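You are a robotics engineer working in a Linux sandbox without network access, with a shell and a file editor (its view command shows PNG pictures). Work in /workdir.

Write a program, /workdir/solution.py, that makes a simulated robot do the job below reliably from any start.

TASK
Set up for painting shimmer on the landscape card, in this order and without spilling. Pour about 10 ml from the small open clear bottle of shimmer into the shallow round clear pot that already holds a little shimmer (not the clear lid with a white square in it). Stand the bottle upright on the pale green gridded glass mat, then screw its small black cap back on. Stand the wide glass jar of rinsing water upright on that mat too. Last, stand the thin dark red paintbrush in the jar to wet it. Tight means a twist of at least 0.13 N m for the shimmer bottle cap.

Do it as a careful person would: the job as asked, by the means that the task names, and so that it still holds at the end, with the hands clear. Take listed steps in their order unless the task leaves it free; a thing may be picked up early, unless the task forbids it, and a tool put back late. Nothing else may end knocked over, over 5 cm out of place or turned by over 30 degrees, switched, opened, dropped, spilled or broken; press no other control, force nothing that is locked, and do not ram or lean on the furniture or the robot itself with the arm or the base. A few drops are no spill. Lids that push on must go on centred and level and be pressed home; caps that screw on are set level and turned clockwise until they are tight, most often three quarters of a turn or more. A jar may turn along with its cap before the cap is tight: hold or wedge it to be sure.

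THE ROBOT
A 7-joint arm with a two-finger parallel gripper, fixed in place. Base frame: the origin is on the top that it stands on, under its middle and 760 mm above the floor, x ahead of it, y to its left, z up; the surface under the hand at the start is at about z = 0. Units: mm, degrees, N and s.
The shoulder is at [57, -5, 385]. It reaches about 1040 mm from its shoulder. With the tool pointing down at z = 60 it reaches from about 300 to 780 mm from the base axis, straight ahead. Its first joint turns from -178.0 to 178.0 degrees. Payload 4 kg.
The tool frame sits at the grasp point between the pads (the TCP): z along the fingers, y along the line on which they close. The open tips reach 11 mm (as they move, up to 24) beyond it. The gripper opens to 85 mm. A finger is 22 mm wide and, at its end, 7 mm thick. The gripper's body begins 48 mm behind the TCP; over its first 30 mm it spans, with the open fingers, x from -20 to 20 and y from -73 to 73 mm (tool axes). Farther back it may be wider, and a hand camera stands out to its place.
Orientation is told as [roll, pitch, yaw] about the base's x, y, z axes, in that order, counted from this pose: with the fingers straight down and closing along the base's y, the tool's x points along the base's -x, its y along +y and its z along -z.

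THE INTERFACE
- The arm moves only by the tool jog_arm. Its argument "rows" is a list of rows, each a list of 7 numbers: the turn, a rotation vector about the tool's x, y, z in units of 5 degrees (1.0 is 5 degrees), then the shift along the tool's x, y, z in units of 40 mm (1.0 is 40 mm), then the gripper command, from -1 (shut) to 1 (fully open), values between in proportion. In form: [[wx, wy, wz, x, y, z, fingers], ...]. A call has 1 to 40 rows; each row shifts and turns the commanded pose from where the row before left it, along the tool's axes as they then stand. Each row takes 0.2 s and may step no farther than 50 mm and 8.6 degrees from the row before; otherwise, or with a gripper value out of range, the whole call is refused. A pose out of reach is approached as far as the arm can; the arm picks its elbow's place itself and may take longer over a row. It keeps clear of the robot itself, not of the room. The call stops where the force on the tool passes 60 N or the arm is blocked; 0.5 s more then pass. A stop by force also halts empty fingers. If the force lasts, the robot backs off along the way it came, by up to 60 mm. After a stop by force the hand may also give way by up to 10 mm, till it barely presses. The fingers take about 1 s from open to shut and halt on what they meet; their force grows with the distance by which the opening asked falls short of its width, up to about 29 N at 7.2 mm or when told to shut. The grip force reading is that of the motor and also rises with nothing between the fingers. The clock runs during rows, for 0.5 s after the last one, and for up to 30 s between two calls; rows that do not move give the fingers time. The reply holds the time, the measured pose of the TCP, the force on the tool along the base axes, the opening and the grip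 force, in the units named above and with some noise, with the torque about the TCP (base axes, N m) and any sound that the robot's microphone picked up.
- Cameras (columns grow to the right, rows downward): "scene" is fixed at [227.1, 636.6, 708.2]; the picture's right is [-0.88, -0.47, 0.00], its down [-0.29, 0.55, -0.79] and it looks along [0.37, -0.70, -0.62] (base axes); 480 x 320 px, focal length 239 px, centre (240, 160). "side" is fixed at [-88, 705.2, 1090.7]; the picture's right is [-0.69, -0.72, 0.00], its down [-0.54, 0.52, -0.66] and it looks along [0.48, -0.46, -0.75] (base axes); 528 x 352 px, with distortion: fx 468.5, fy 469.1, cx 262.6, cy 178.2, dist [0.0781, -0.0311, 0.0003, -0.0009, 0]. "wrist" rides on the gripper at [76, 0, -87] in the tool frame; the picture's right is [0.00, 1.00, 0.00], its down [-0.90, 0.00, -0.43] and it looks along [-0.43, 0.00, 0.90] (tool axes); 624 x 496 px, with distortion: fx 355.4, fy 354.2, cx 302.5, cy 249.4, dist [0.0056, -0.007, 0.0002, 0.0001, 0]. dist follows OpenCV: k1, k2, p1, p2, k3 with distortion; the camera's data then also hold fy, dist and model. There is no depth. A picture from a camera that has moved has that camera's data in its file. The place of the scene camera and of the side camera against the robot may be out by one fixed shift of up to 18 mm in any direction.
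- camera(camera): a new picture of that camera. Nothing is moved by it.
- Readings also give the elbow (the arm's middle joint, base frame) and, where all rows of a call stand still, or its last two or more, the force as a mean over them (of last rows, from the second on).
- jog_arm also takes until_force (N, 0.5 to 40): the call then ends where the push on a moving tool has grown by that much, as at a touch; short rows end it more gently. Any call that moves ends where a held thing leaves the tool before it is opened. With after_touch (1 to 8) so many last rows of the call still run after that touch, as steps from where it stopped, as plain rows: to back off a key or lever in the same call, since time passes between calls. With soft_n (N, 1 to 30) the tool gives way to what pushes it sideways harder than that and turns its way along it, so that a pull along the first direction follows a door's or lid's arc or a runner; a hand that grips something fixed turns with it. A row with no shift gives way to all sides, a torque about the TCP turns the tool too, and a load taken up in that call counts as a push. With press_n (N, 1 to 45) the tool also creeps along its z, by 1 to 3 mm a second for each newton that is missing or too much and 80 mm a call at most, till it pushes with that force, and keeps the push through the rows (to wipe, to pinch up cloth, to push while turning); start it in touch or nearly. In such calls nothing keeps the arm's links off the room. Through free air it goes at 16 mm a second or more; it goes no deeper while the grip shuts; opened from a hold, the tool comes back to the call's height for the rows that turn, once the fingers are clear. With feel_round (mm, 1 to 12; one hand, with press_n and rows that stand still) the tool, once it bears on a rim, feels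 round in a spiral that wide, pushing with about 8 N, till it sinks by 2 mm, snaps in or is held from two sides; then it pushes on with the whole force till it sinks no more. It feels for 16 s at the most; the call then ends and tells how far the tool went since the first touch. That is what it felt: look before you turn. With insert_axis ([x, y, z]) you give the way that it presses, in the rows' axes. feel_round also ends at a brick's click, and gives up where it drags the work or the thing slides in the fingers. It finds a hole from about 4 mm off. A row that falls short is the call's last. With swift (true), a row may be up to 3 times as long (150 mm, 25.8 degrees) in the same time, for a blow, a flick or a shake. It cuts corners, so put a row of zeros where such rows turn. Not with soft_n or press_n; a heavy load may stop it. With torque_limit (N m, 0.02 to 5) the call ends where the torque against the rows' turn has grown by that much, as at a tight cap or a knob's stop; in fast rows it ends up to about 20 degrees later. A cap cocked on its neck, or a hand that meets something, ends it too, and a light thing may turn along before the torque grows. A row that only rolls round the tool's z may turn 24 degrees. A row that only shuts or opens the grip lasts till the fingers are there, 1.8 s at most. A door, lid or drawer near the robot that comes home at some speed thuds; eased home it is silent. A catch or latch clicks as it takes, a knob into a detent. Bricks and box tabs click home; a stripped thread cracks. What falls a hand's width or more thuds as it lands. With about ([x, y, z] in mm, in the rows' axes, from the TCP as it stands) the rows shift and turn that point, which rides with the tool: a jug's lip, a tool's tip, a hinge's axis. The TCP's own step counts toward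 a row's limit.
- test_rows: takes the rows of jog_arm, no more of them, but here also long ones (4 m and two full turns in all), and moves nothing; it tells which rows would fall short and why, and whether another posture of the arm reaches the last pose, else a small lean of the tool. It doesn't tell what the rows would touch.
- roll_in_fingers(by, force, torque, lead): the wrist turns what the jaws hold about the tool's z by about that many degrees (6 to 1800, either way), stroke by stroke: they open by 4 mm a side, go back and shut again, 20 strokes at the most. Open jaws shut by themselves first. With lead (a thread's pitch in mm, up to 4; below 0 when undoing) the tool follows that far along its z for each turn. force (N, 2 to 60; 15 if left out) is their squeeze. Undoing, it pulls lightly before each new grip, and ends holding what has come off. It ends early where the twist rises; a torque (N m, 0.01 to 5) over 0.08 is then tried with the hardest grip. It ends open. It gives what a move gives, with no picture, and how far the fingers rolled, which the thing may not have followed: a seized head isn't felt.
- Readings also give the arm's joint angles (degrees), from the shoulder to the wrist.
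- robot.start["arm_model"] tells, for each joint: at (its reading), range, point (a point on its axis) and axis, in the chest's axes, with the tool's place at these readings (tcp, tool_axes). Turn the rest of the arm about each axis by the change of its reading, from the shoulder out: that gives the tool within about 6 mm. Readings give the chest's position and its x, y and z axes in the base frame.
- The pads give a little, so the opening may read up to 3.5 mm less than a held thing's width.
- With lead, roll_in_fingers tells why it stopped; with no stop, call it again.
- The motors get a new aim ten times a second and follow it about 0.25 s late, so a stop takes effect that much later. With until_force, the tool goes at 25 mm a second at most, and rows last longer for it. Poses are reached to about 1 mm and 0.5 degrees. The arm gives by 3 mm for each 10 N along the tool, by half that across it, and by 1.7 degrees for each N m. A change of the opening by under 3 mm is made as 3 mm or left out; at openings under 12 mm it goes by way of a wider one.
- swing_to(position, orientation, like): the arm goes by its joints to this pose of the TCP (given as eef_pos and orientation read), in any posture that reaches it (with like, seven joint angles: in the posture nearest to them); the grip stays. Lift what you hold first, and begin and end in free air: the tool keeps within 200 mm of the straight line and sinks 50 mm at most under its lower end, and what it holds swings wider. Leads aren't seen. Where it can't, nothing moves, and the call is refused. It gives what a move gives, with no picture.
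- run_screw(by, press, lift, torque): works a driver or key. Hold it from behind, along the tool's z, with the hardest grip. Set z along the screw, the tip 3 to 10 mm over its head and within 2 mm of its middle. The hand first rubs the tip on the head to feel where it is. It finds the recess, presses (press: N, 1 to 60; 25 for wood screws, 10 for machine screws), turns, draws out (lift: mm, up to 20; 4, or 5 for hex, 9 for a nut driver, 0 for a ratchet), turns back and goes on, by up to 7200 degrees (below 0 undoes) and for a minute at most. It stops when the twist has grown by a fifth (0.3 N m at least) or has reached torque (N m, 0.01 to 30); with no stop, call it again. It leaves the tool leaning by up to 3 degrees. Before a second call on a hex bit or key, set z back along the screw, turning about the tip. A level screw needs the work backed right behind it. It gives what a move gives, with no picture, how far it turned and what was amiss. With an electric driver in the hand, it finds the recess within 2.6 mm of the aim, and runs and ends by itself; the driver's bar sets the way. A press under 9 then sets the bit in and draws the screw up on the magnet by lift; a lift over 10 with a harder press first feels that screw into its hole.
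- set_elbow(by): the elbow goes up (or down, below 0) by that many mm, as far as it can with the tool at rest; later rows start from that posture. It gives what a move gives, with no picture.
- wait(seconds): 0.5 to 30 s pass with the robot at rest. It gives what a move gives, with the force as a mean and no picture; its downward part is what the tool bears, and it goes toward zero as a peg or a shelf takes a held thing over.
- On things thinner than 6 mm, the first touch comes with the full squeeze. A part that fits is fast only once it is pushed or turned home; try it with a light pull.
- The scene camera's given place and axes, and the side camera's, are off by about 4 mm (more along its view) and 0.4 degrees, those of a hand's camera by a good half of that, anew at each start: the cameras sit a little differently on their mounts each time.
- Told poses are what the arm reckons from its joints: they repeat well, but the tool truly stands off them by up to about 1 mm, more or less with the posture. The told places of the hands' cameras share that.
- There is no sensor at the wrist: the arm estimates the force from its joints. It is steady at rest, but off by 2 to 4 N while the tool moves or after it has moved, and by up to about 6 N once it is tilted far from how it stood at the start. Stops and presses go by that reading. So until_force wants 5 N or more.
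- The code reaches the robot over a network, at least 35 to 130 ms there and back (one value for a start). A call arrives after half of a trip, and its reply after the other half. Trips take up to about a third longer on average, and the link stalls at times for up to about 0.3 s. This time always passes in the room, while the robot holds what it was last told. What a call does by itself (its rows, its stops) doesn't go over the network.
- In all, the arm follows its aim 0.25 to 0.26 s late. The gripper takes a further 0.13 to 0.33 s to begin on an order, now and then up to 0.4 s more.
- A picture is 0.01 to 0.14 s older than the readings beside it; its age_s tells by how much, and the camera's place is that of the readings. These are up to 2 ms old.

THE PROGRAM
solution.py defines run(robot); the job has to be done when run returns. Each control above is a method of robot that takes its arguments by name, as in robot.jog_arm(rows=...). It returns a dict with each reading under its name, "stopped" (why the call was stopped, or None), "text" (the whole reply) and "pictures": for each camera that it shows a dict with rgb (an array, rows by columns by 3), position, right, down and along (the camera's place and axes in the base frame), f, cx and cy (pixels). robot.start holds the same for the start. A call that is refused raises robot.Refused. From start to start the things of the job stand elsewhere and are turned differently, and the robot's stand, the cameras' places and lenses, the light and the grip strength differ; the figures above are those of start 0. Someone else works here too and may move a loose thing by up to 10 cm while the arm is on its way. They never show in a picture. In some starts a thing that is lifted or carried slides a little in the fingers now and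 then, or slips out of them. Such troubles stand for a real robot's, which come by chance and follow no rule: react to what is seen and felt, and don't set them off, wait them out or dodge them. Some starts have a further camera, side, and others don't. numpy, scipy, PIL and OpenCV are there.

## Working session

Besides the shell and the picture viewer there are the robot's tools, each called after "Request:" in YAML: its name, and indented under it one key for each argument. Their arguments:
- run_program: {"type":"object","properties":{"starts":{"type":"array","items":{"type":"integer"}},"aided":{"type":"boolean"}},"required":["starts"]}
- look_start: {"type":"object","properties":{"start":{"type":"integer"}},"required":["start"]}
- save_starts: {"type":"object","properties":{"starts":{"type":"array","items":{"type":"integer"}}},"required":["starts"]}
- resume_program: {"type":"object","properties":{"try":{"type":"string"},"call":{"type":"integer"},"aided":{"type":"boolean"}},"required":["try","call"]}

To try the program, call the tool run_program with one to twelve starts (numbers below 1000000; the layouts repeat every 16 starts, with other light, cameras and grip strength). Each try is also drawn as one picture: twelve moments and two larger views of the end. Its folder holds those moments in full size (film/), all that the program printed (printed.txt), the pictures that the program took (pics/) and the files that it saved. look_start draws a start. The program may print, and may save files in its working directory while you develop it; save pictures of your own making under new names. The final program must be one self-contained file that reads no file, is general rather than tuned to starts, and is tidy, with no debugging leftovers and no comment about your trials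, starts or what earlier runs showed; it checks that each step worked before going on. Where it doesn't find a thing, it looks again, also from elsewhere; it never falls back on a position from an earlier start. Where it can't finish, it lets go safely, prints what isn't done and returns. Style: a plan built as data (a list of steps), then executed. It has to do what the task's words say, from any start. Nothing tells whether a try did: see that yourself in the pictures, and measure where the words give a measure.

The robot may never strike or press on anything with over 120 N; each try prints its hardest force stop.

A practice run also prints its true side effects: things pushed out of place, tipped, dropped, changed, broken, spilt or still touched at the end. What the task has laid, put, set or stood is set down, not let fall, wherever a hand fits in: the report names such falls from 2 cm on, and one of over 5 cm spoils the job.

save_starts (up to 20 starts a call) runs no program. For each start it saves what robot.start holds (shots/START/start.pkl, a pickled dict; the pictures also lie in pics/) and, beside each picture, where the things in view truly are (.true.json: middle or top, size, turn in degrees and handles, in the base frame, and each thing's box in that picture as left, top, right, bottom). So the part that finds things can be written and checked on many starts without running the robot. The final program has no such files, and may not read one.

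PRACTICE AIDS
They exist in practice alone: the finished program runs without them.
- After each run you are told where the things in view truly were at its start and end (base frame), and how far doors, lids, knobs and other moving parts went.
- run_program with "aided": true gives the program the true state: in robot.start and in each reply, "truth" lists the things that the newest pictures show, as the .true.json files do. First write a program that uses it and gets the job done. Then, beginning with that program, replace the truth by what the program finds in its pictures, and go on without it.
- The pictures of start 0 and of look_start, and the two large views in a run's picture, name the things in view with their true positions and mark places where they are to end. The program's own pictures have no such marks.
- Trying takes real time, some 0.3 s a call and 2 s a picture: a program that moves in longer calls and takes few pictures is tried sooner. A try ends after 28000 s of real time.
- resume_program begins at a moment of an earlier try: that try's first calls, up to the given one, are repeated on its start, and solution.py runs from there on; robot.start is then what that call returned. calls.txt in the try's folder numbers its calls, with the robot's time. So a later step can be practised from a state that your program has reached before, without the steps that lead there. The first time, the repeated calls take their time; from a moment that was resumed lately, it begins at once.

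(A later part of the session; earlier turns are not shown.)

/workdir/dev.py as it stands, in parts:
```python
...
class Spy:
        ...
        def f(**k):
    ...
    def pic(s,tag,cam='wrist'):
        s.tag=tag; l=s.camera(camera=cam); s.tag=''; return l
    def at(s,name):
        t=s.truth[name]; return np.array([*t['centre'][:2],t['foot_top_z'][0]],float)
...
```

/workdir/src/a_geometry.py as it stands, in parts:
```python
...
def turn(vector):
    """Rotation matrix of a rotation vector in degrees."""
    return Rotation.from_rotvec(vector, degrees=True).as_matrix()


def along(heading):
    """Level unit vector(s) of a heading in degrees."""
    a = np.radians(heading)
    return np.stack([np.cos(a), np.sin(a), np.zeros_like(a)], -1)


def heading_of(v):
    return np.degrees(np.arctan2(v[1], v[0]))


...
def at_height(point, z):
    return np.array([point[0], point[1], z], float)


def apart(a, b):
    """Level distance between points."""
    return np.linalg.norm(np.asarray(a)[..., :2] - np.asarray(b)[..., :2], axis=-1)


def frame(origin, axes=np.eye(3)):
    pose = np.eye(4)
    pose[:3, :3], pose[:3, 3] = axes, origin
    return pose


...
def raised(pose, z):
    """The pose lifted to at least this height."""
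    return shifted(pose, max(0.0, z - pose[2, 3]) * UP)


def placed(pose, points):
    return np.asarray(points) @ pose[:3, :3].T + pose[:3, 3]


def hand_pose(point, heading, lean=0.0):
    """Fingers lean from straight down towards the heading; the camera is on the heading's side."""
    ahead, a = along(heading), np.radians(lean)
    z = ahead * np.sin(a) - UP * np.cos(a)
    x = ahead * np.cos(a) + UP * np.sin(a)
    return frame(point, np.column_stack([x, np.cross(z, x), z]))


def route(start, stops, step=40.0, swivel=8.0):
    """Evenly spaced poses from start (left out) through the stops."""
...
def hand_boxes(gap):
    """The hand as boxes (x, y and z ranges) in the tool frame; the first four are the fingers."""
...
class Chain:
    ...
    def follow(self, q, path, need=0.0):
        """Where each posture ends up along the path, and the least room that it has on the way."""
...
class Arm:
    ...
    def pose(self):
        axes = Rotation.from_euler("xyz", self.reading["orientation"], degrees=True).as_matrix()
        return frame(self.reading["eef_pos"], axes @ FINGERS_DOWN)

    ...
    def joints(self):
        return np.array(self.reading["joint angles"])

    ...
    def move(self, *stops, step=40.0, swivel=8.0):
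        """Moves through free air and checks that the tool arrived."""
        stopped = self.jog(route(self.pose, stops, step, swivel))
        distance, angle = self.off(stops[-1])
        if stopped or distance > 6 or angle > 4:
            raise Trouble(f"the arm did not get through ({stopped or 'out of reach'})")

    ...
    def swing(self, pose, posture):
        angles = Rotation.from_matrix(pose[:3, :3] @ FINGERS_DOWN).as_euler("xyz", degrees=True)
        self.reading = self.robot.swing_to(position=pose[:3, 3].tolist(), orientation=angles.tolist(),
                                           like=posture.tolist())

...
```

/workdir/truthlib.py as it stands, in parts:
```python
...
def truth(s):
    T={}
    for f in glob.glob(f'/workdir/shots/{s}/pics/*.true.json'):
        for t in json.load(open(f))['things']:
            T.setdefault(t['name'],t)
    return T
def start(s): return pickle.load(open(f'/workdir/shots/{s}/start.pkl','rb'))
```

```bash
cd /workdir; cat > tmp/col.py <<'E'
import sys; sys.path.insert(0,'/workdir')
from dev import *; from truthlib import *; from cam0 import View as V
S=list(range(16))+list(range(32,52))
for cam in ['scene','side','wrist']:
  R={}
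  for s in S:
    st=start(s)
    if cam not in st['pictures']: continue
    T=truth(s); m=T['glass craft mat']; M=frame([*m['centre'][:2],0],turn([0,0,m['yaw']])); v=V(st['pictures'][cam])
    g=lambda xs,ys,zs:placed(M,np.stack(np.meshgrid(xs,ys,zs),-1).reshape(-1,3))
    L=np.linspace
    for n,P in dict(mat=g(L(-160,160,20),L(-160,160,20),[5]),desk=g(L(-100,500,30),np.r_[L(-380,-200,10),L(190,330,10)],[0]),wall=g(L(-100,350,20),[470],L(30,250,10))).items():
        u=v.px(P); ok=(u>2).all(1)&(u<np.array(v.rgb.shape[1::-1])-2).all(1)&((P-v.o)@v.A[2]>0)
        if cam=='wrist': ok&=(u[:,1]<300)|(abs(u[:,0]-302)<100)&(u[:,1]<470)
        if ok.sum()<40: continue
        c=cv2.blur(v.rgb.astype(np.float32),(3,3))[u[ok,1].astype(int),u[ok,0].astype(int)]; l=np.log(c+6)
        R.setdefault(n,[]).append([np.median(c[:,1]),np.median(l[:,1]-l[:,0]),np.median(l[:,1]-l[:,2])])
  for n,r in R.items():
    r=np.array(r); print(cam,n,len(r),'G',np.percentile(r[:,0],[0,10,50,90,100]).round(),'G-R',np.percentile(r[:,1],[0,10,50,90,100]).round(2),'G-B',np.percentile(r[:,2],[0,10,50,90,100]).round(2))
for s in S[16:]:
    st=start(s); print(s,list(st['pictures']),st['eef_pos'],st['pictures']['wrist']['f'],st['pictures']['scene']['position'],truth(s)['glass craft mat']['centre'])
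E
python3 tmp/col.py
```

```text
scene mat 36 G [110. 129. 145. 181. 205.] G-R [0.05 0.06 0.1  0.13 0.22] G-B [-0.    0.02  0.06  0.09  0.12]
scene desk 36 G [49. 52. 63. 81. 90.] G-R [0.1  0.12 0.16 0.19 0.29] G-B [0.01 0.03 0.07 0.1  0.12]
scene wall 33 G [108. 120. 144. 165. 182.] G-R [-0.04 -0.03  0.01  0.05  0.13] G-B [0.   0.03 0.07 0.1  0.12]
side mat 36 G [121. 130. 149. 166. 226.] G-R [0.01 0.08 0.1  0.13 0.15] G-B [0.   0.03 0.06 0.09 0.11]
side desk 36 G [ 41.  46.  54.  62. 114.] G-R [0.08 0.15 0.18 0.21 0.23] G-B [0.02 0.03 0.08 0.1  0.13]
side wall 36 G [120. 127. 143. 164. 213.] G-R [-0.08 -0.01  0.02  0.05  0.06] G-B [0.01 0.03 0.07 0.1  0.13]
wrist mat 35 G [121. 142. 162. 187. 208.] G-R [0.02 0.07 0.1  0.13 0.16] G-B [0.01 0.03 0.05 0.08 0.11]
wrist desk 34 G [ 48.  51.  58.  78. 109.] G-R [0.08 0.13 0.17 0.21 0.23] G-B [0.02 0.04 0.07 0.1  0.15]
32 ['scene', 'wrist', 'side'] [522.3, -150.6, 365.2] 355.4 [407.8 488.6 546.7] [370.0, 111.0, 3.0]
33 ['scene', 'wrist', 'side'] [173.1, 384.1, 359.7] 355.4 [ 391.5 -633.   557.1] [333.0, 390.0, 3.0]
34 ['scene', 'wrist', 'side'] [269.3, 463.8, 304.6] 355.4 [ 222.2 -481.7  554.6] [383.0, 290.0, 3.0]
35 ['scene', 'wrist', 'side'] [466.9, 183.3, 302.8] 355.4 [222.9 498.3 701.1] [383.0, 340.0, 3.0]
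36 ['scene', 'wrist', 'side'] [102.5, 497.7, 327.4] 355.4 [ 391.7 -635.4  710.6] [290.0, 467.0, 3.0]
37 ['scene', 'wrist', 'side'] [536.5, 86.1, 341.2] 355.4 [ 402.5 -634.7  548.7] [283.0, 390.0, 3.0]
38 ['scene', 'wrist', 'side'] [163.7, 429.2, 336.8] 355.4 [ 392.9 -483.9  712.1] [233.0, 340.0, 3.0]
39 ['scene', 'wrist', 'side'] [260.1, 332.8, 356.6] 355.4 [ 395.  -486.2  547.5] [383.0, 390.0, 3.0]
40 ['scene', 'wrist', 'side'] [314.3, 432.7, 348.1] 355.4 [ 223.5 -482.7  552.4] [283.0, 290.0, 3.0]
41 ['scene', 'wrist', 'side'] [447.6, 104.3, 394.9] 355.4 [ 232.  -635.6  555.8] [383.0, 290.0, 3.0]
42 ['scene', 'wrist', 'side'] [345.6, 237.7, 332.2] 355.4 [ 216.5 -631.3  557.5] [333.0, 290.0, 3.0]
43 ['scene', 'wrist', 'side'] [415.4, 200.6, 292.7] 355.4 [ 222.8 -631.6  555.2] [283.0, 290.0, 3.0]
44 ['scene', 'wrist', 'side'] [21.0, 459.7, 285.8] 355.4 [ 386.5 -489.6  711.1] [333.0, 390.0, 3.0]
45 ['scene', 'wrist', 'side'] [403.7, 364.0, 319.8] 355.4 [ 217.8 -633.4  710.6] [383.0, 340.0, 3.0]
46 ['scene', 'wrist', 'side'] [350.5, 357.9, 382.3] 355.4 [ 60.  489.9 547.1] [383.0, 290.0, 3.0]
47 ['scene', 'wrist', 'side'] [526.6, 133.3, 285.3] 355.4 [ 230.9 -638.   549.6] [433.0, 390.0, 3.0]
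48 ['scene', 'wrist', 'side'] [536.1, -130.5, 288.3] 355.4 [399.8 489.1 544.3] [370.0, 111.0, 3.0]
49 ['scene', 'wrist', 'side'] [24.8, 424.6, 305.4] 355.4 [ 389.3 -635.3  553.7] [333.0, 390.0, 3.0]
50 ['scene', 'wrist', 'side'] [272.6, 367.9, 353.2] 355.4 [ 399.4 -483.8  549.8] [383.0, 290.0, 3.0]
51 ['scene', 'wrist', 'side'] [-10.6, 450.5, 318.1] 355.4 [216.9 644.7 701.8] [383.0, 340.0, 3.0]
```

```bash
cd /workdir; cat > src/b_shots.py <<'E'
# ---------------------------------------------------------------- pictures

MAT_SIDE, MAT_TOP = 356.0, 5.0
LENS = np.array([76.0, 0.0, -87.0])
LENS_TILT = 25.4


def lattice(centre, half, cell, z=0.0):
    """A level square grid of points; rows run along y and columns along x."""
    ticks = cell * np.arange(-round(half / cell), round(half / cell) + 1)
    x, y = np.meshgrid(centre[0] + ticks, centre[1] + ticks)
    return np.dstack([x, y, np.full_like(x, z)])


def blurred(image, sigma):
    return cv2.GaussianBlur(np.asarray(image, np.float32), (0, 0), sigma)


def disc(radius):
    return cv2.getStructuringElement(cv2.MORPH_ELLIPSE, (2 * round(radius) + 1,) * 2)


class Shot:
    """A picture with its camera. `tones` holds log brightness, green over red, and green over blue."""

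    def __init__(self, picture, tool=None, gap=None):
        self.rgb = np.ascontiguousarray(picture["rgb"])
        self.told = frame(picture["position"], np.column_stack([picture[k] for k in ("right", "down", "along")]))
        self.camera, self.tool = self.told, tool
        self.focal = np.array([picture["f"], picture.get("fy", picture["f"])])
        self.middle = np.array([picture["cx"], picture["cy"]])
        self.dist = np.array(picture.get("dist", np.zeros(5)), float)
        red, green, blue = np.log(self.rgb.astype(np.float32) + 6).transpose(2, 0, 1)
        self.tones = np.dstack([(red + green + blue) / 3, green - red, green - blue])
        self.clear = np.ones(self.rgb.shape[:2], np.uint8)
        if tool is not None:
            for box in hand_boxes(gap)[:5]:
                self.hide(placed(tool, np.stack(np.meshgrid(*(box + [-3, 3])), -1).reshape(-1, 3)))

    @property
    def eye(self):
        return self.camera[:3, 3]

    def hide(self, points):
        """Leaves out the part of the picture that these points enclose."""
        seen = (points - self.eye) @ self.camera[:3, :3]
        pixels = seen[:, :2] / np.maximum(seen[:, 2:], 2.0) * self.focal + self.middle
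        cv2.fillConvexPoly(self.clear, cv2.convexHull(pixels.astype(np.int32)), 0)

    def project(self, points):
        seen = (points - self.eye) @ self.camera[:3, :3]
        x, y = np.moveaxis(seen[..., :2] / np.maximum(seen[..., 2:], 1e-3), -1, 0)
        rr = np.minimum(x * x + y * y, 3.0)
        k1, k2, p1, p2, k3 = self.dist
        gain = 1 + rr * (k1 + rr * (k2 + rr * k3))
        bent = np.stack([x * gain + 2 * p1 * x * y + p2 * (rr + 2 * x * x),
                         y * gain + 2 * p2 * x * y + p1 * (rr + 2 * y * y)], -1)
        return np.where((rr < 3.0)[..., None], bent * self.focal + self.middle, -99.0)

    def sample(self, points, image=None):
        """The tones (or another image) at a 2D array of points, and which of them are in view."""
        pixels = self.project(points).astype(np.float32)
        values = cv2.remap(self.tones if image is None else image, pixels, None, cv2.INTER_LINEAR,
                           borderMode=cv2.BORDER_REPLICATE)
        return values, cv2.remap(self.clear, pixels, None, cv2.INTER_NEAREST) > 0


@dataclass
class Mat:
    centre: np.ndarray
    heading: float

    def inside(self, points):
        """How far points lie within the mat's outline (below 0 outside)."""
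        local = (np.asarray(points) - self.centre) @ turn(self.heading * UP)
        return MAT_SIDE / 2 - np.abs(local[..., :2]).max(-1)

    def floor(self, point):
        """Height of the surface under a point."""
        return MAT_TOP if self.inside(point) > 0 else 0.0


def find_mat(shots, around, reach):
    """The pale square on the dark desk, or None."""
    cell = 5.0
    grid = lattice(around, reach, cell, MAT_TOP)
    slopes, count = np.zeros(grid.shape[:2] + (2,), np.float32), np.zeros(grid.shape[:2], np.float32)
    for shot in shots:
        tones, seen = shot.sample(grid)
        seen = cv2.erode(seen.astype(np.uint8), disc(3))
        slope = np.dstack(np.gradient(blurred(tones[..., 0], 2.0))[::-1])
        slopes += seen[..., None] * slope / (np.linalg.norm(slope, axis=2, keepdims=True) + 0.06)
        count += seen
    slopes /= np.maximum(count, 1)[..., None]
    half = int(0.72 * MAT_SIDE / cell)
    run = np.linspace(-0.45, 0.45, 64)[:, None] * MAT_SIDE
    best, found = 0.25, None
    for heading in np.arange(0.0, 90.0, 2.0):
        kernel = np.zeros((2 * half + 1, 2 * half + 1, 2), np.float32)
        for side in heading + np.arange(0, 360, 90):
            edge = np.rint((along(side) * MAT_SIDE / 2 + run * along(side + 90)) / cell).astype(int) + half
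            np.add.at(kernel, (edge[:, 1], edge[:, 0]), -along(side)[:2] / (4 * len(run)))
        score = sum(cv2.filter2D(slopes[..., k], -1, kernel[..., k], borderType=cv2.BORDER_CONSTANT) for k in (0, 1))
        if score.max() > best:
            best, found = score.max(), Mat(grid.reshape(-1, 3)[score.argmax()], heading)
    return found


def viewing_poses(target, azimuth, slant, distance):
    """The two hand poses that show the target, clear of the fingers, from this far off along this line of sight."""
    eye = target - distance * (along(azimuth) * np.sin(np.radians(slant)) - UP * np.cos(np.radians(slant)))
    poses = [hand_pose(eye, azimuth + 180, LENS_TILT / 2 - slant), hand_pose(eye, azimuth, LENS_TILT / 2 + slant)]
    return [pose @ frame(-LENS) for pose in poses]
E
cat > tmp/t.py <<'E'
import sys; sys.path.insert(0,'/workdir')
from dev import *; from truthlib import *
for s in list(range(16))+list(range(32,52)):
    st=start(s); m=truth(s)['glass craft mat']; out=[]
    a=type('R',(),{'start':st}); arm=Arm(a)
    for cams in (['scene','wrist','side'],['scene','wrist']):
        sh=[Shot(st['pictures'][c],*([arm.pose,85] if c=='wrist' else [])) for c in cams]
        t=time.time(); f=find_mat(sh,[200,0],900)
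        out.append(None if f is None else ((f.centre-m['centre'])[:2].tolist(),float((f.heading-m['yaw']+45)%90-45)))
    print(s,*out,round(time.time()-t,1),end=' | ' if s%2==0 else '\n')
E
python3 tmp/t.py
```

```text
0 ([10.0, 4.0], 1.0) ([10.0, 4.0], 1.0) 0.5 | 1 ([2.0, 10.0], 0.0) ([2.0, 10.0], 0.0) 0.4
2 ([2.0, -10.0], 2.0) ([2.0, -10.0], 2.0) 0.5 | 3 ([2.0, 10.0], 0.0) ([2.0, 5.0], 0.0) 0.5
4 ([-10.0, -2.0], 0.0) ([-10.0, -7.0], 0.0) 0.4 | 5 ([2.0, 10.0], 2.0) ([2.0, 5.0], 2.0) 0.5
6 ([-13.0, -10.0], 0.0) ([-8.0, -10.0], 0.0) 0.5 | 7 ([-13.0, -5.0], 2.0) ([-13.0, -5.0], 2.0) 0.4
8 ([7.0, -5.0], 2.0) ([7.0, 0.0], 2.0) 0.5 | 9 ([7.0, 0.0], 2.0) ([2.0, 0.0], 2.0) 0.4
10 ([-13.0, 15.0], 0.0) ([-8.0, 10.0], 0.0) 0.4 | 11 ([-3.0, -5.0], 0.0) ([-3.0, 0.0], 0.0) 0.5
12 ([-8.0, -5.0], 0.0) ([-8.0, -5.0], 0.0) 0.4 | 13 ([7.0, 15.0], 0.0) ([12.0, 20.0], 0.0) 0.4
14 ([-3.0, -10.0], 0.0) ([-3.0, -15.0], 2.0) 0.4 | 15 ([-13.0, -5.0], -2.0) ([-13.0, -10.0], -2.0) 0.4
32 ([5.0, -11.0], 1.0) ([5.0, -6.0], 1.0) 0.5 | 33 ([-8.0, 0.0], 2.0) ([-8.0, 5.0], 2.0) 0.4
34 ([-13.0, -5.0], 0.0) ([-13.0, -5.0], -2.0) 0.4 | 35 ([12.0, -5.0], 2.0) ([7.0, -10.0], 2.0) 0.4
36 ([-10.0, 8.0], 0.0) ([-10.0, 8.0], 0.0) 0.5 | 37 ([12.0, -10.0], -2.0) ([12.0, -10.0], -2.0) 0.5
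38 ([7.0, 15.0], 2.0) ([7.0, 15.0], 2.0) 0.5 | 39 ([7.0, 5.0], 0.0) ([7.0, 5.0], 0.0) 0.5
40 ([-13.0, 5.0], 0.0) ([-13.0, 10.0], 0.0) 0.4 | 41 ([-8.0, 5.0], 2.0) ([-8.0, 0.0], 2.0) 0.5
42 ([-13.0, -5.0], 0.0) ([-13.0, -5.0], 0.0) 0.4 | 43 ([7.0, -5.0], 2.0) ([2.0, 0.0], 2.0) 0.4
44 ([2.0, 5.0], 0.0) ([-3.0, 5.0], 0.0) 0.5 | 45 ([7.0, -5.0], 2.0) ([7.0, -5.0], 2.0) 0.5
46 ([12.0, 0.0], 0.0) ([12.0, -5.0], 0.0) 0.5 | 47 ([7.0, -5.0], 2.0) ([7.0, 0.0], 2.0) 0.4
48 ([-5.0, -11.0], 1.0) ([0.0, -6.0], 1.0) 0.4 | 49 ([-8.0, 5.0], 0.0) ([-8.0, 5.0], 0.0) 0.4
50 ([-3.0, -10.0], 0.0) ([-3.0, -5.0], 0.0) 0.4 | 51 ([-3.0, 10.0], 2.0) ([-3.0, 10.0], 2.0) 0.5
```

```bash
cd /workdir; cat > src/d_pilot.py <<'E'
# ---------------------------------------------------------------- getting about

CRUISE = 170.0
WRIST_TO_TCP = 310.0


class Pilot:
    """Takes the hand from place to place, changing the arm's posture in free air where that is needed."""

    def __init__(self, arm, bearing):
        self.arm, self.chain, self.bearing = arm, arm.chain, bearing

    def hub(self, pose):
        """The same attitude with the wrist drawn in and up, where the hand can swing freely."""
        out, reach = along(self.bearing), WRIST_TO_TCP * pose[:3, 2]
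        wrist = self.chain.foot + (380 + 0.8 * max(0.0, -reach @ out)) * out + 560 * UP
        return frame(wrist + reach, pose[:3, :3])

    def ways(self, goal, rate=None):
        """Ways to the goal as (room, stops, posture to swing to or None), the direct one first."""
        def rated(q, start, stops):
            q, room = self.chain.follow(q, route(start, stops))
            live = room > 0
            if rate and live.any():
                room[live] = np.minimum(room[live], rate(q[live]))
            return room

        here, over = self.arm.pose, raised(goal, CRUISE)
        stops = [raised(here, CRUISE), over, goal]
        yield rated(self.arm.joints[None], here, stops)[0], stops, None
        hub = self.hub(goal)
        postures = self.chain.postures(hub)
        if len(postures):
            room = rated(postures, hub, [over, goal])
            best = np.argmax(np.minimum(room, 25) - np.abs(postures - self.arm.joints).max(1) / 60)
            yield room[best], [over, goal], postures[best]

    def way(self, goal, rate=None, need=8.0):
        return next((way for way in self.ways(goal, rate) if way[0] > need), None)

    def take(self, way):
        _, stops, posture = way
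        if posture is not None:
            self.arm.jog(route(self.arm.pose, [raised(self.arm.pose, CRUISE), self.hub(self.arm.pose)]))
            self.arm.swing(self.hub(stops[-1]), posture)
        self.arm.move(*stops)

    def visit(self, goals):
        """Goes to the first of these poses that can be reached, by preference without a change of posture."""
        ways = [way for way in map(self.way, goals) if way]
        if ways:
            self.take(min(ways, key=lambda way: way[2] is not None))
        return bool(ways)
E
cat > solution.py <<'E'
import sys
sys.path.insert(0,'/workdir')
from dev import *
def run(robot):
    r=Spy(robot); a=Arm(r); st=robot.start
    sh=[Shot(p,*([a.pose,a.gap] if c=='wrist' else [])) for c,p in st['pictures'].items()]
    mat=find_mat(sh,[200,0],900)
    b=heading_of(mat.centre-a.chain.foot)
    P=Pilot(a,b)
    for i,(az,sl,d) in enumerate([(b-110,20,400),(b,15,300),(b+110,20,400)]):
        if P.visit(viewing_poses(mat.centre,az,sl,d)): r.pic(f'mat{i}')
        else: print('SKIP mat',i)
    for i in range(3,-5,-1):
        az=b+45*i; T=at_height(mat.centre+380*along(az),0)
        if apart(T,a.chain.foot)<200: continue
        if P.visit(viewing_poses(T,az,28,480)): r.pic(f'ring{i}')
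        else: print('SKIP ring',i)
    for n,z in [('shimmer bottle',40),('rinsing jar',40),('shimmer bottle cap',7)]:
        if n not in r.truth: print('SKIP no truth',n); continue
        T=r.at(n)+z*UP; m=r.truth['glass craft mat']; w=m['yaw']+90
        for k,(az,sl,d) in enumerate([(w-50,38,270),(w+50,38,270),(w,22,260)] if z>10 else [(b,12,200),(b+120,12,200)]):
            if P.visit(viewing_poses(T,az,sl,d)): r.pic(f'{n[-3:]}{k}')
            else: print('SKIP',n,k)
    print('\n'*300)
E
```

```text
(no output)
```

Request:
run_program:
  starts: [0,3]
  aided: true

```text
start 0: the program crashed; ended at 59 s after 33 calls; force stops 0; side effects: none; picture: runs/008_start0/film.png
truly, at the start (base frame, mm): shimmer bottle middle [727.0, 102.0, 37.0], turned 4.0 degrees; clear shimmer pot middle [464.0, 205.0, 15.0], turned 30.0 degrees; glass craft mat middle [370.0, 111.0, 3.0], turned -45.0 degrees; rinsing jar middle [632.0, 446.0, 37.0], turned -133.0 degrees; fine red paintbrush middle [279.0, 144.0, 7.0], turned 4.0 degrees; cloud stencil pack middle [527.0, -72.0, 4.0], turned -36.0 degrees; clear pot lid middle [649.0, 37.0, 5.0], turned -179.0 degrees; small glaze swatch middle [650.0, 34.0, 3.0], turned -16.0 degrees; red rubber stamp strip middle [545.0, -82.0, 2.0], turned -54.0 degrees; landscape card middle [415.0, 78.0, 7.0], turned -91.0 degrees; white mixing cup middle [559.0, 255.0, 20.0], turned -45.0 degrees
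truly, at the end (base frame, mm): shimmer bottle middle [727.0, 102.0, 37.0], turned 4.0 degrees; clear shimmer pot middle [464.0, 205.0, 15.0], turned 30.0 degrees; glass craft mat middle [370.0, 111.0, 3.0], turned -45.0 degrees; rinsing jar middle [632.0, 446.0, 37.0], turned -133.0 degrees; fine red paintbrush middle [279.0, 144.0, 7.0], turned 4.0 degrees; good luck foam sticker middle [689.0, 379.0, 1.0], turned -42.0 degrees; get well foam sticker middle [668.0, 357.0, 1.0], turned -42.0 degrees; sticker backing sheet middle [668.0, 357.0, 0.0], turned -42.0 degrees; with love foam sticker middle [647.0, 336.0, 1.0], turned -42.0 degrees; brush pot middle [498.0, 513.0, 48.0], turned -45.0 degrees; sealed leaf stamp pack middle [508.0, 565.0, 390.0], turned -45.0 degrees; white mixing cup middle [559.0, 255.0, 20.0], turned -45.0 degrees; small bead dish middle [739.0, 273.0, 12.0], turned -45.0 degrees; bead jar lid middle [810.0, 216.0, 44.0], turned -45.0 degrees; yellow paintbrush middle [382.0, 481.0, 8.0], turned -45.0 degrees; white brush tray middle [371.0, 470.0, 7.0], turned -45.0 degrees
 8 t 34.5 [465.3, -121.6, 360.5] [0.1, -15.4, -70.2] F [0.9, 1.1, 1.1] M [0.15, 0.27, -0.16] gap 85.1 0.1 q [-44, 20, -50, 101, -147, -65, -88]
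#20 camera wrist ring-2
#21 jog_arm  20 t 39.2 [314.3, -24.1, 308.2] [0.0, 40.7, 64.8] F [-1.9, 0.3, 1.3] M [0.31, -0.41, 0.25] gap 85.1 0.1 q [-20, 45, -72, 113, -137, -102, -9]
#22 camera wrist ring-3
#23 jog_arm  14 t 42.8 [667.0, 107.7, 205.7] [0.0, -24.9, -4.9] F [0.5, 0.7, 1.6] M [-0.01, 0.3, -0.13] gap 85.1 0.1 q [-16, 52, -53, 94, -104, -48, -75]
#24 camera wrist tle0
#25 jog_arm  15 t 46.7 [731.7, 41.7, 207.1] [-0.3, -25.2, 95.0] F [-0.2, 0.3, 1.1] M [-0.17, 0.07, -0.03] gap 85.1 0.0 q [-22, 82, -88, 37, -121, -90, 79]
#26 camera wrist tle1
#27 jog_arm  9 t 49.2 [721.7, 95.4, 208.0] [-0.1, -9.5, 45.0] F [0.7, -1.2, 1.0] M [0.15, 0.1, 0.06] gap 85.1 0.1 q [-18, 71, -73, 58, -116, -77, 9]
#28 camera wrist tle2
#29 jog_arm  12 t 52.5 [571.4, 452.0, 206.0] [-0.3, -24.8, -4.8] F [1.3, -0.9, 1.4] M [0.23, 0.29, 0.0] gap 85.1 0.1 q [31, 59, -44, 68, -113, -66, -91]
#30 camera wrist jar0
#31 jog_arm  15 t 56.3 [637.6, 385.8, 206.8] [0.2, -25.5, 94.8] F [-0.1, -2.9, -0.1] M [0.22, 0.08, 0.08] gap 85.1 0.0 q [1, 83, -94, 55, -109, -77, 39]
#32 camera wrist jar1
#33 jog_arm  9 t 59.0 [629.8, 431.5, 200.9] [-0.7, -8.9, 44.4] F [1.2, -1.8, 0.5] M [0.27, 0.31, 0.05] gap 85.1 0.0 q [19, 76, -77, 45, -106, -83, -18] the wrist leant on something, up to 21 N stops so far: 1 stopped in row 9: the arm was blocked (hand on something outside); the commanded pose is now the measured one
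Traceback (most recent call last):
  File "solution.py", line 22, in run
    if P.visit(viewing_poses(T,az,sl,d)): r.pic(f'{n[-3:]}{k}')
       ~~~~~~~^^^^^^^^^^^^^^^^^^^^^^^^^^
  File "/workdir/src/d_pilot.py", line 52, in visit
    self.take(min(ways, key=lambda way: way[2] is not None))
    ~~~~~~~~~^^^^^^^^^^^^^^^^^^^^^^^^^^^^^^^^^^^^^^^^^^^^^^^
  File "/workdir/src/d_pilot.py", line 46, in take
    self.arm.move(*stops)
    ~~~~~~~~~~~~~^^^^^^^^
  File "/workdir/src/a_geometry.py", line 250, in move
    raise Trouble(f"the arm did not get through ({stopped or 'out of reach'})")
dev.Trouble: the arm did not get through (stopped in row 9: the arm was blocked (hand on something outside); the commanded pose is now the measured one)

start 3: the program ran to its end; ended at 69 s after 36 calls; force stops 0; side effects: none; picture: runs/008_start3/film.png
truly, at the start (base frame, mm): shimmer bottle middle [489.0, 568.0, 37.0], turned 20.0 degrees; clear shimmer pot middle [508.0, 458.0, 15.0], turned 103.0 degrees; glass craft mat middle [383.0, 340.0, 3.0], turned 0.0 degrees; rinsing jar middle [306.0, 740.0, 37.0], turned 71.0 degrees; fine red paintbrush middle [292.0, 410.0, 7.0], turned -85.0 degrees; sealed leaf stamp pack middle [160.0, 758.0, 390.0], turned 0.0 degrees; ochre pastel lid middle [123.0, 401.0, 12.0], turned 86.0 degrees; peach pastel lid middle [117.0, 492.0, 12.0], turned 103.0 degrees; ochre pastel pan middle [123.0, 401.0, 7.0], turned 86.0 degrees; peach pastel pan middle [117.0, 492.0, 7.0], turned 103.0 degrees; blue paintbrush middle [130.0, 573.0, 9.0], turned 0.0 degrees; white brush tray middle [130.0, 595.0, 7.0], turned 0.0 degrees; yellow paintbrush middle [130.0, 610.0, 8.0], turned 0.0 degrees; empty cellophane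 sleeve middle [51.0, 292.0, 1.0], its own corners [[26.0, 219.0, 0.0], [108.0, 239.0, 1.0], [76.0, 365.0, 2.0], [-6.0, 345.0, 2.0]], 100% lying open
truly, at the end (base frame, mm): shimmer bottle middle [489.0, 568.0, 37.0], turned 20.0 degrees; clear shimmer pot middle [508.0, 458.0, 15.0], turned 103.0 degrees; glass craft mat middle [383.0, 340.0, 3.0], turned 0.0 degrees; rinsing jar middle [306.0, 740.0, 37.0], turned 71.0 degrees; fine red paintbrush middle [292.0, 410.0, 7.0], turned -85.0 degrees; shimmer bottle cap middle [500.0, 80.0, 7.0], turned 0.0 degrees; red rubber stamp strip middle [644.0, 327.0, 2.0], turned -9.0 degrees; cloud stencil pack middle [624.0, 322.0, 4.0], turned 9.0 degrees; navy card middle [820.0, 240.0, 0.0], turned 86.0 degrees; landscape card middle [438.0, 348.0, 7.0], turned -46.0 degrees; small glaze swatch middle [636.0, 484.0, 3.0], turned 28.0 degrees; clear pot lid middle [633.0, 485.0, 5.0], turned -134.0 degrees
[0.6, -0.3, -0.4] M [-0.05, 0.03, -0.17] gap 85.1 0.0 q [61, 45, 8, 50, -15, 74, -141]
#14 camera wrist ring1
#15 jog_arm  8 t 26.5 [314.3, 359.5, 260.0] [0.1, -15.2, 92.4] F [-1.1, 1.0, -0.3] M [-0.3, -0.02, -0.14] gap 85.1 0.0 q [50, 21, 4, 113, -21, 37, -118]
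#16 swing_to  0 t 36.1 [374.5, 338.5, 261.3] [0.0, -15.2, 47.3] F [0.3, 0.6, -0.3] M [-0.3, 0.05, -0.18] gap 85.1 0.1 q [86, 28, 54, 114, 140, -40, 38]
#17 jog_arm  9 t 38.5 [555.8, 532.9, 360.0] [0.0, -15.3, 47.1] F [-0.1, 0.5, 0.7] M [-0.42, 0.09, -0.17] gap 85.1 0.0 q [60, 56, 49, 36, 137, -83, 14]
#18 camera wrist ring0
#19 jog_arm  8 t 41.0 [635.3, 358.6, 359.9] [0.0, -15.2, 2.0] F [0.2, 0.9, 1.1] M [-0.2, 0.1, -0.08] gap 85.1 0.0 q [57, 52, 61, 51, 139, -80, -12]
#20 camera wrist ring-1
#21 jog_arm  8 t 43.3 [568.6, 179.5, 359.8] [0.2, -15.5, -42.8] F [-0.4, -0.2, -0.6] M [-0.22, 0.07, -0.24] gap 85.1 0.1 q [66, 47, 78, 80, 143, -76, -35]
#22 camera wrist ring-2
#23 jog_arm  8 t 45.7 [393.8, 100.4, 360.7] [-0.2, -15.2, -87.8] F [1.3, 1.0, 0.5] M [-0.26, 0.48, -0.19] gap 85.1 0.0 q [84, 46, 102, 104, 149, -82, -65]
#24 camera wrist ring-3
#25 jog_arm  19 t 50.2 [445.8, 529.2, 205.3] [-0.4, -25.4, 39.9] F [-0.3, 1.7, 0.7] M [-0.56, -0.05, -0.4] gap 85.1 0.0 q [83, 50, 45, 88, 132, -34, 19]
#26 camera wrist tle0
SKIP shimmer bottle 1
#27 jog_arm  9 t 52.8 [488.3, 558.6, 207.1] [0.1, -9.3, 89.8] F [0.3, -1.3, 0.2] M [-0.22, 0.1, -0.03] gap 85.1 0.1 q [60, 61, 31, 47, 144, -72, 54]
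#28 camera wrist tle2
#29 jog_arm  9 t 55.5 [258.8, 700.9, 207.6] [0.2, -25.4, 40.1] F [0.5, 2.1, 0.6] M [-0.49, 0.12, -0.29] gap 85.1 0.0 q [107, 68, 69, 64, 124, -57, -10]
#30 camera wrist jar0
SKIP rinsing jar 1
#31 jog_arm  20 t 60.3 [306.8, 629.0, 166.4] [-0.1, 34.8, -90.0] F [0.8, 1.3, -0.3] M [-0.41, 0.08, -0.04] gap 85.1 0.0 q [93, 62, 58, 93, 80, -57, -84]
#32 camera wrist jar2
#33 jog_arm  21 t 65.2 [522.5, 104.0, 116.3] [0.0, 0.8, 47.1] F [0.0, 1.5, -0.9] M [-0.45, 0.07, -0.08] gap 85.1 0.0 q [47, 58, 58, 101, 122, -57, 82]
#34 camera wrist cap0
#35 jog_arm  13 t 68.5 [572.7, 64.4, 92.3] [-0.2, 24.8, -12.7] F [0.1, 0.2, 0.9] M [-0.28, 0.07, 0.04] gap 85.1 0.2 q [26, 77, 61, 61, 123, -96, 14]
#36 camera wrist cap1
```

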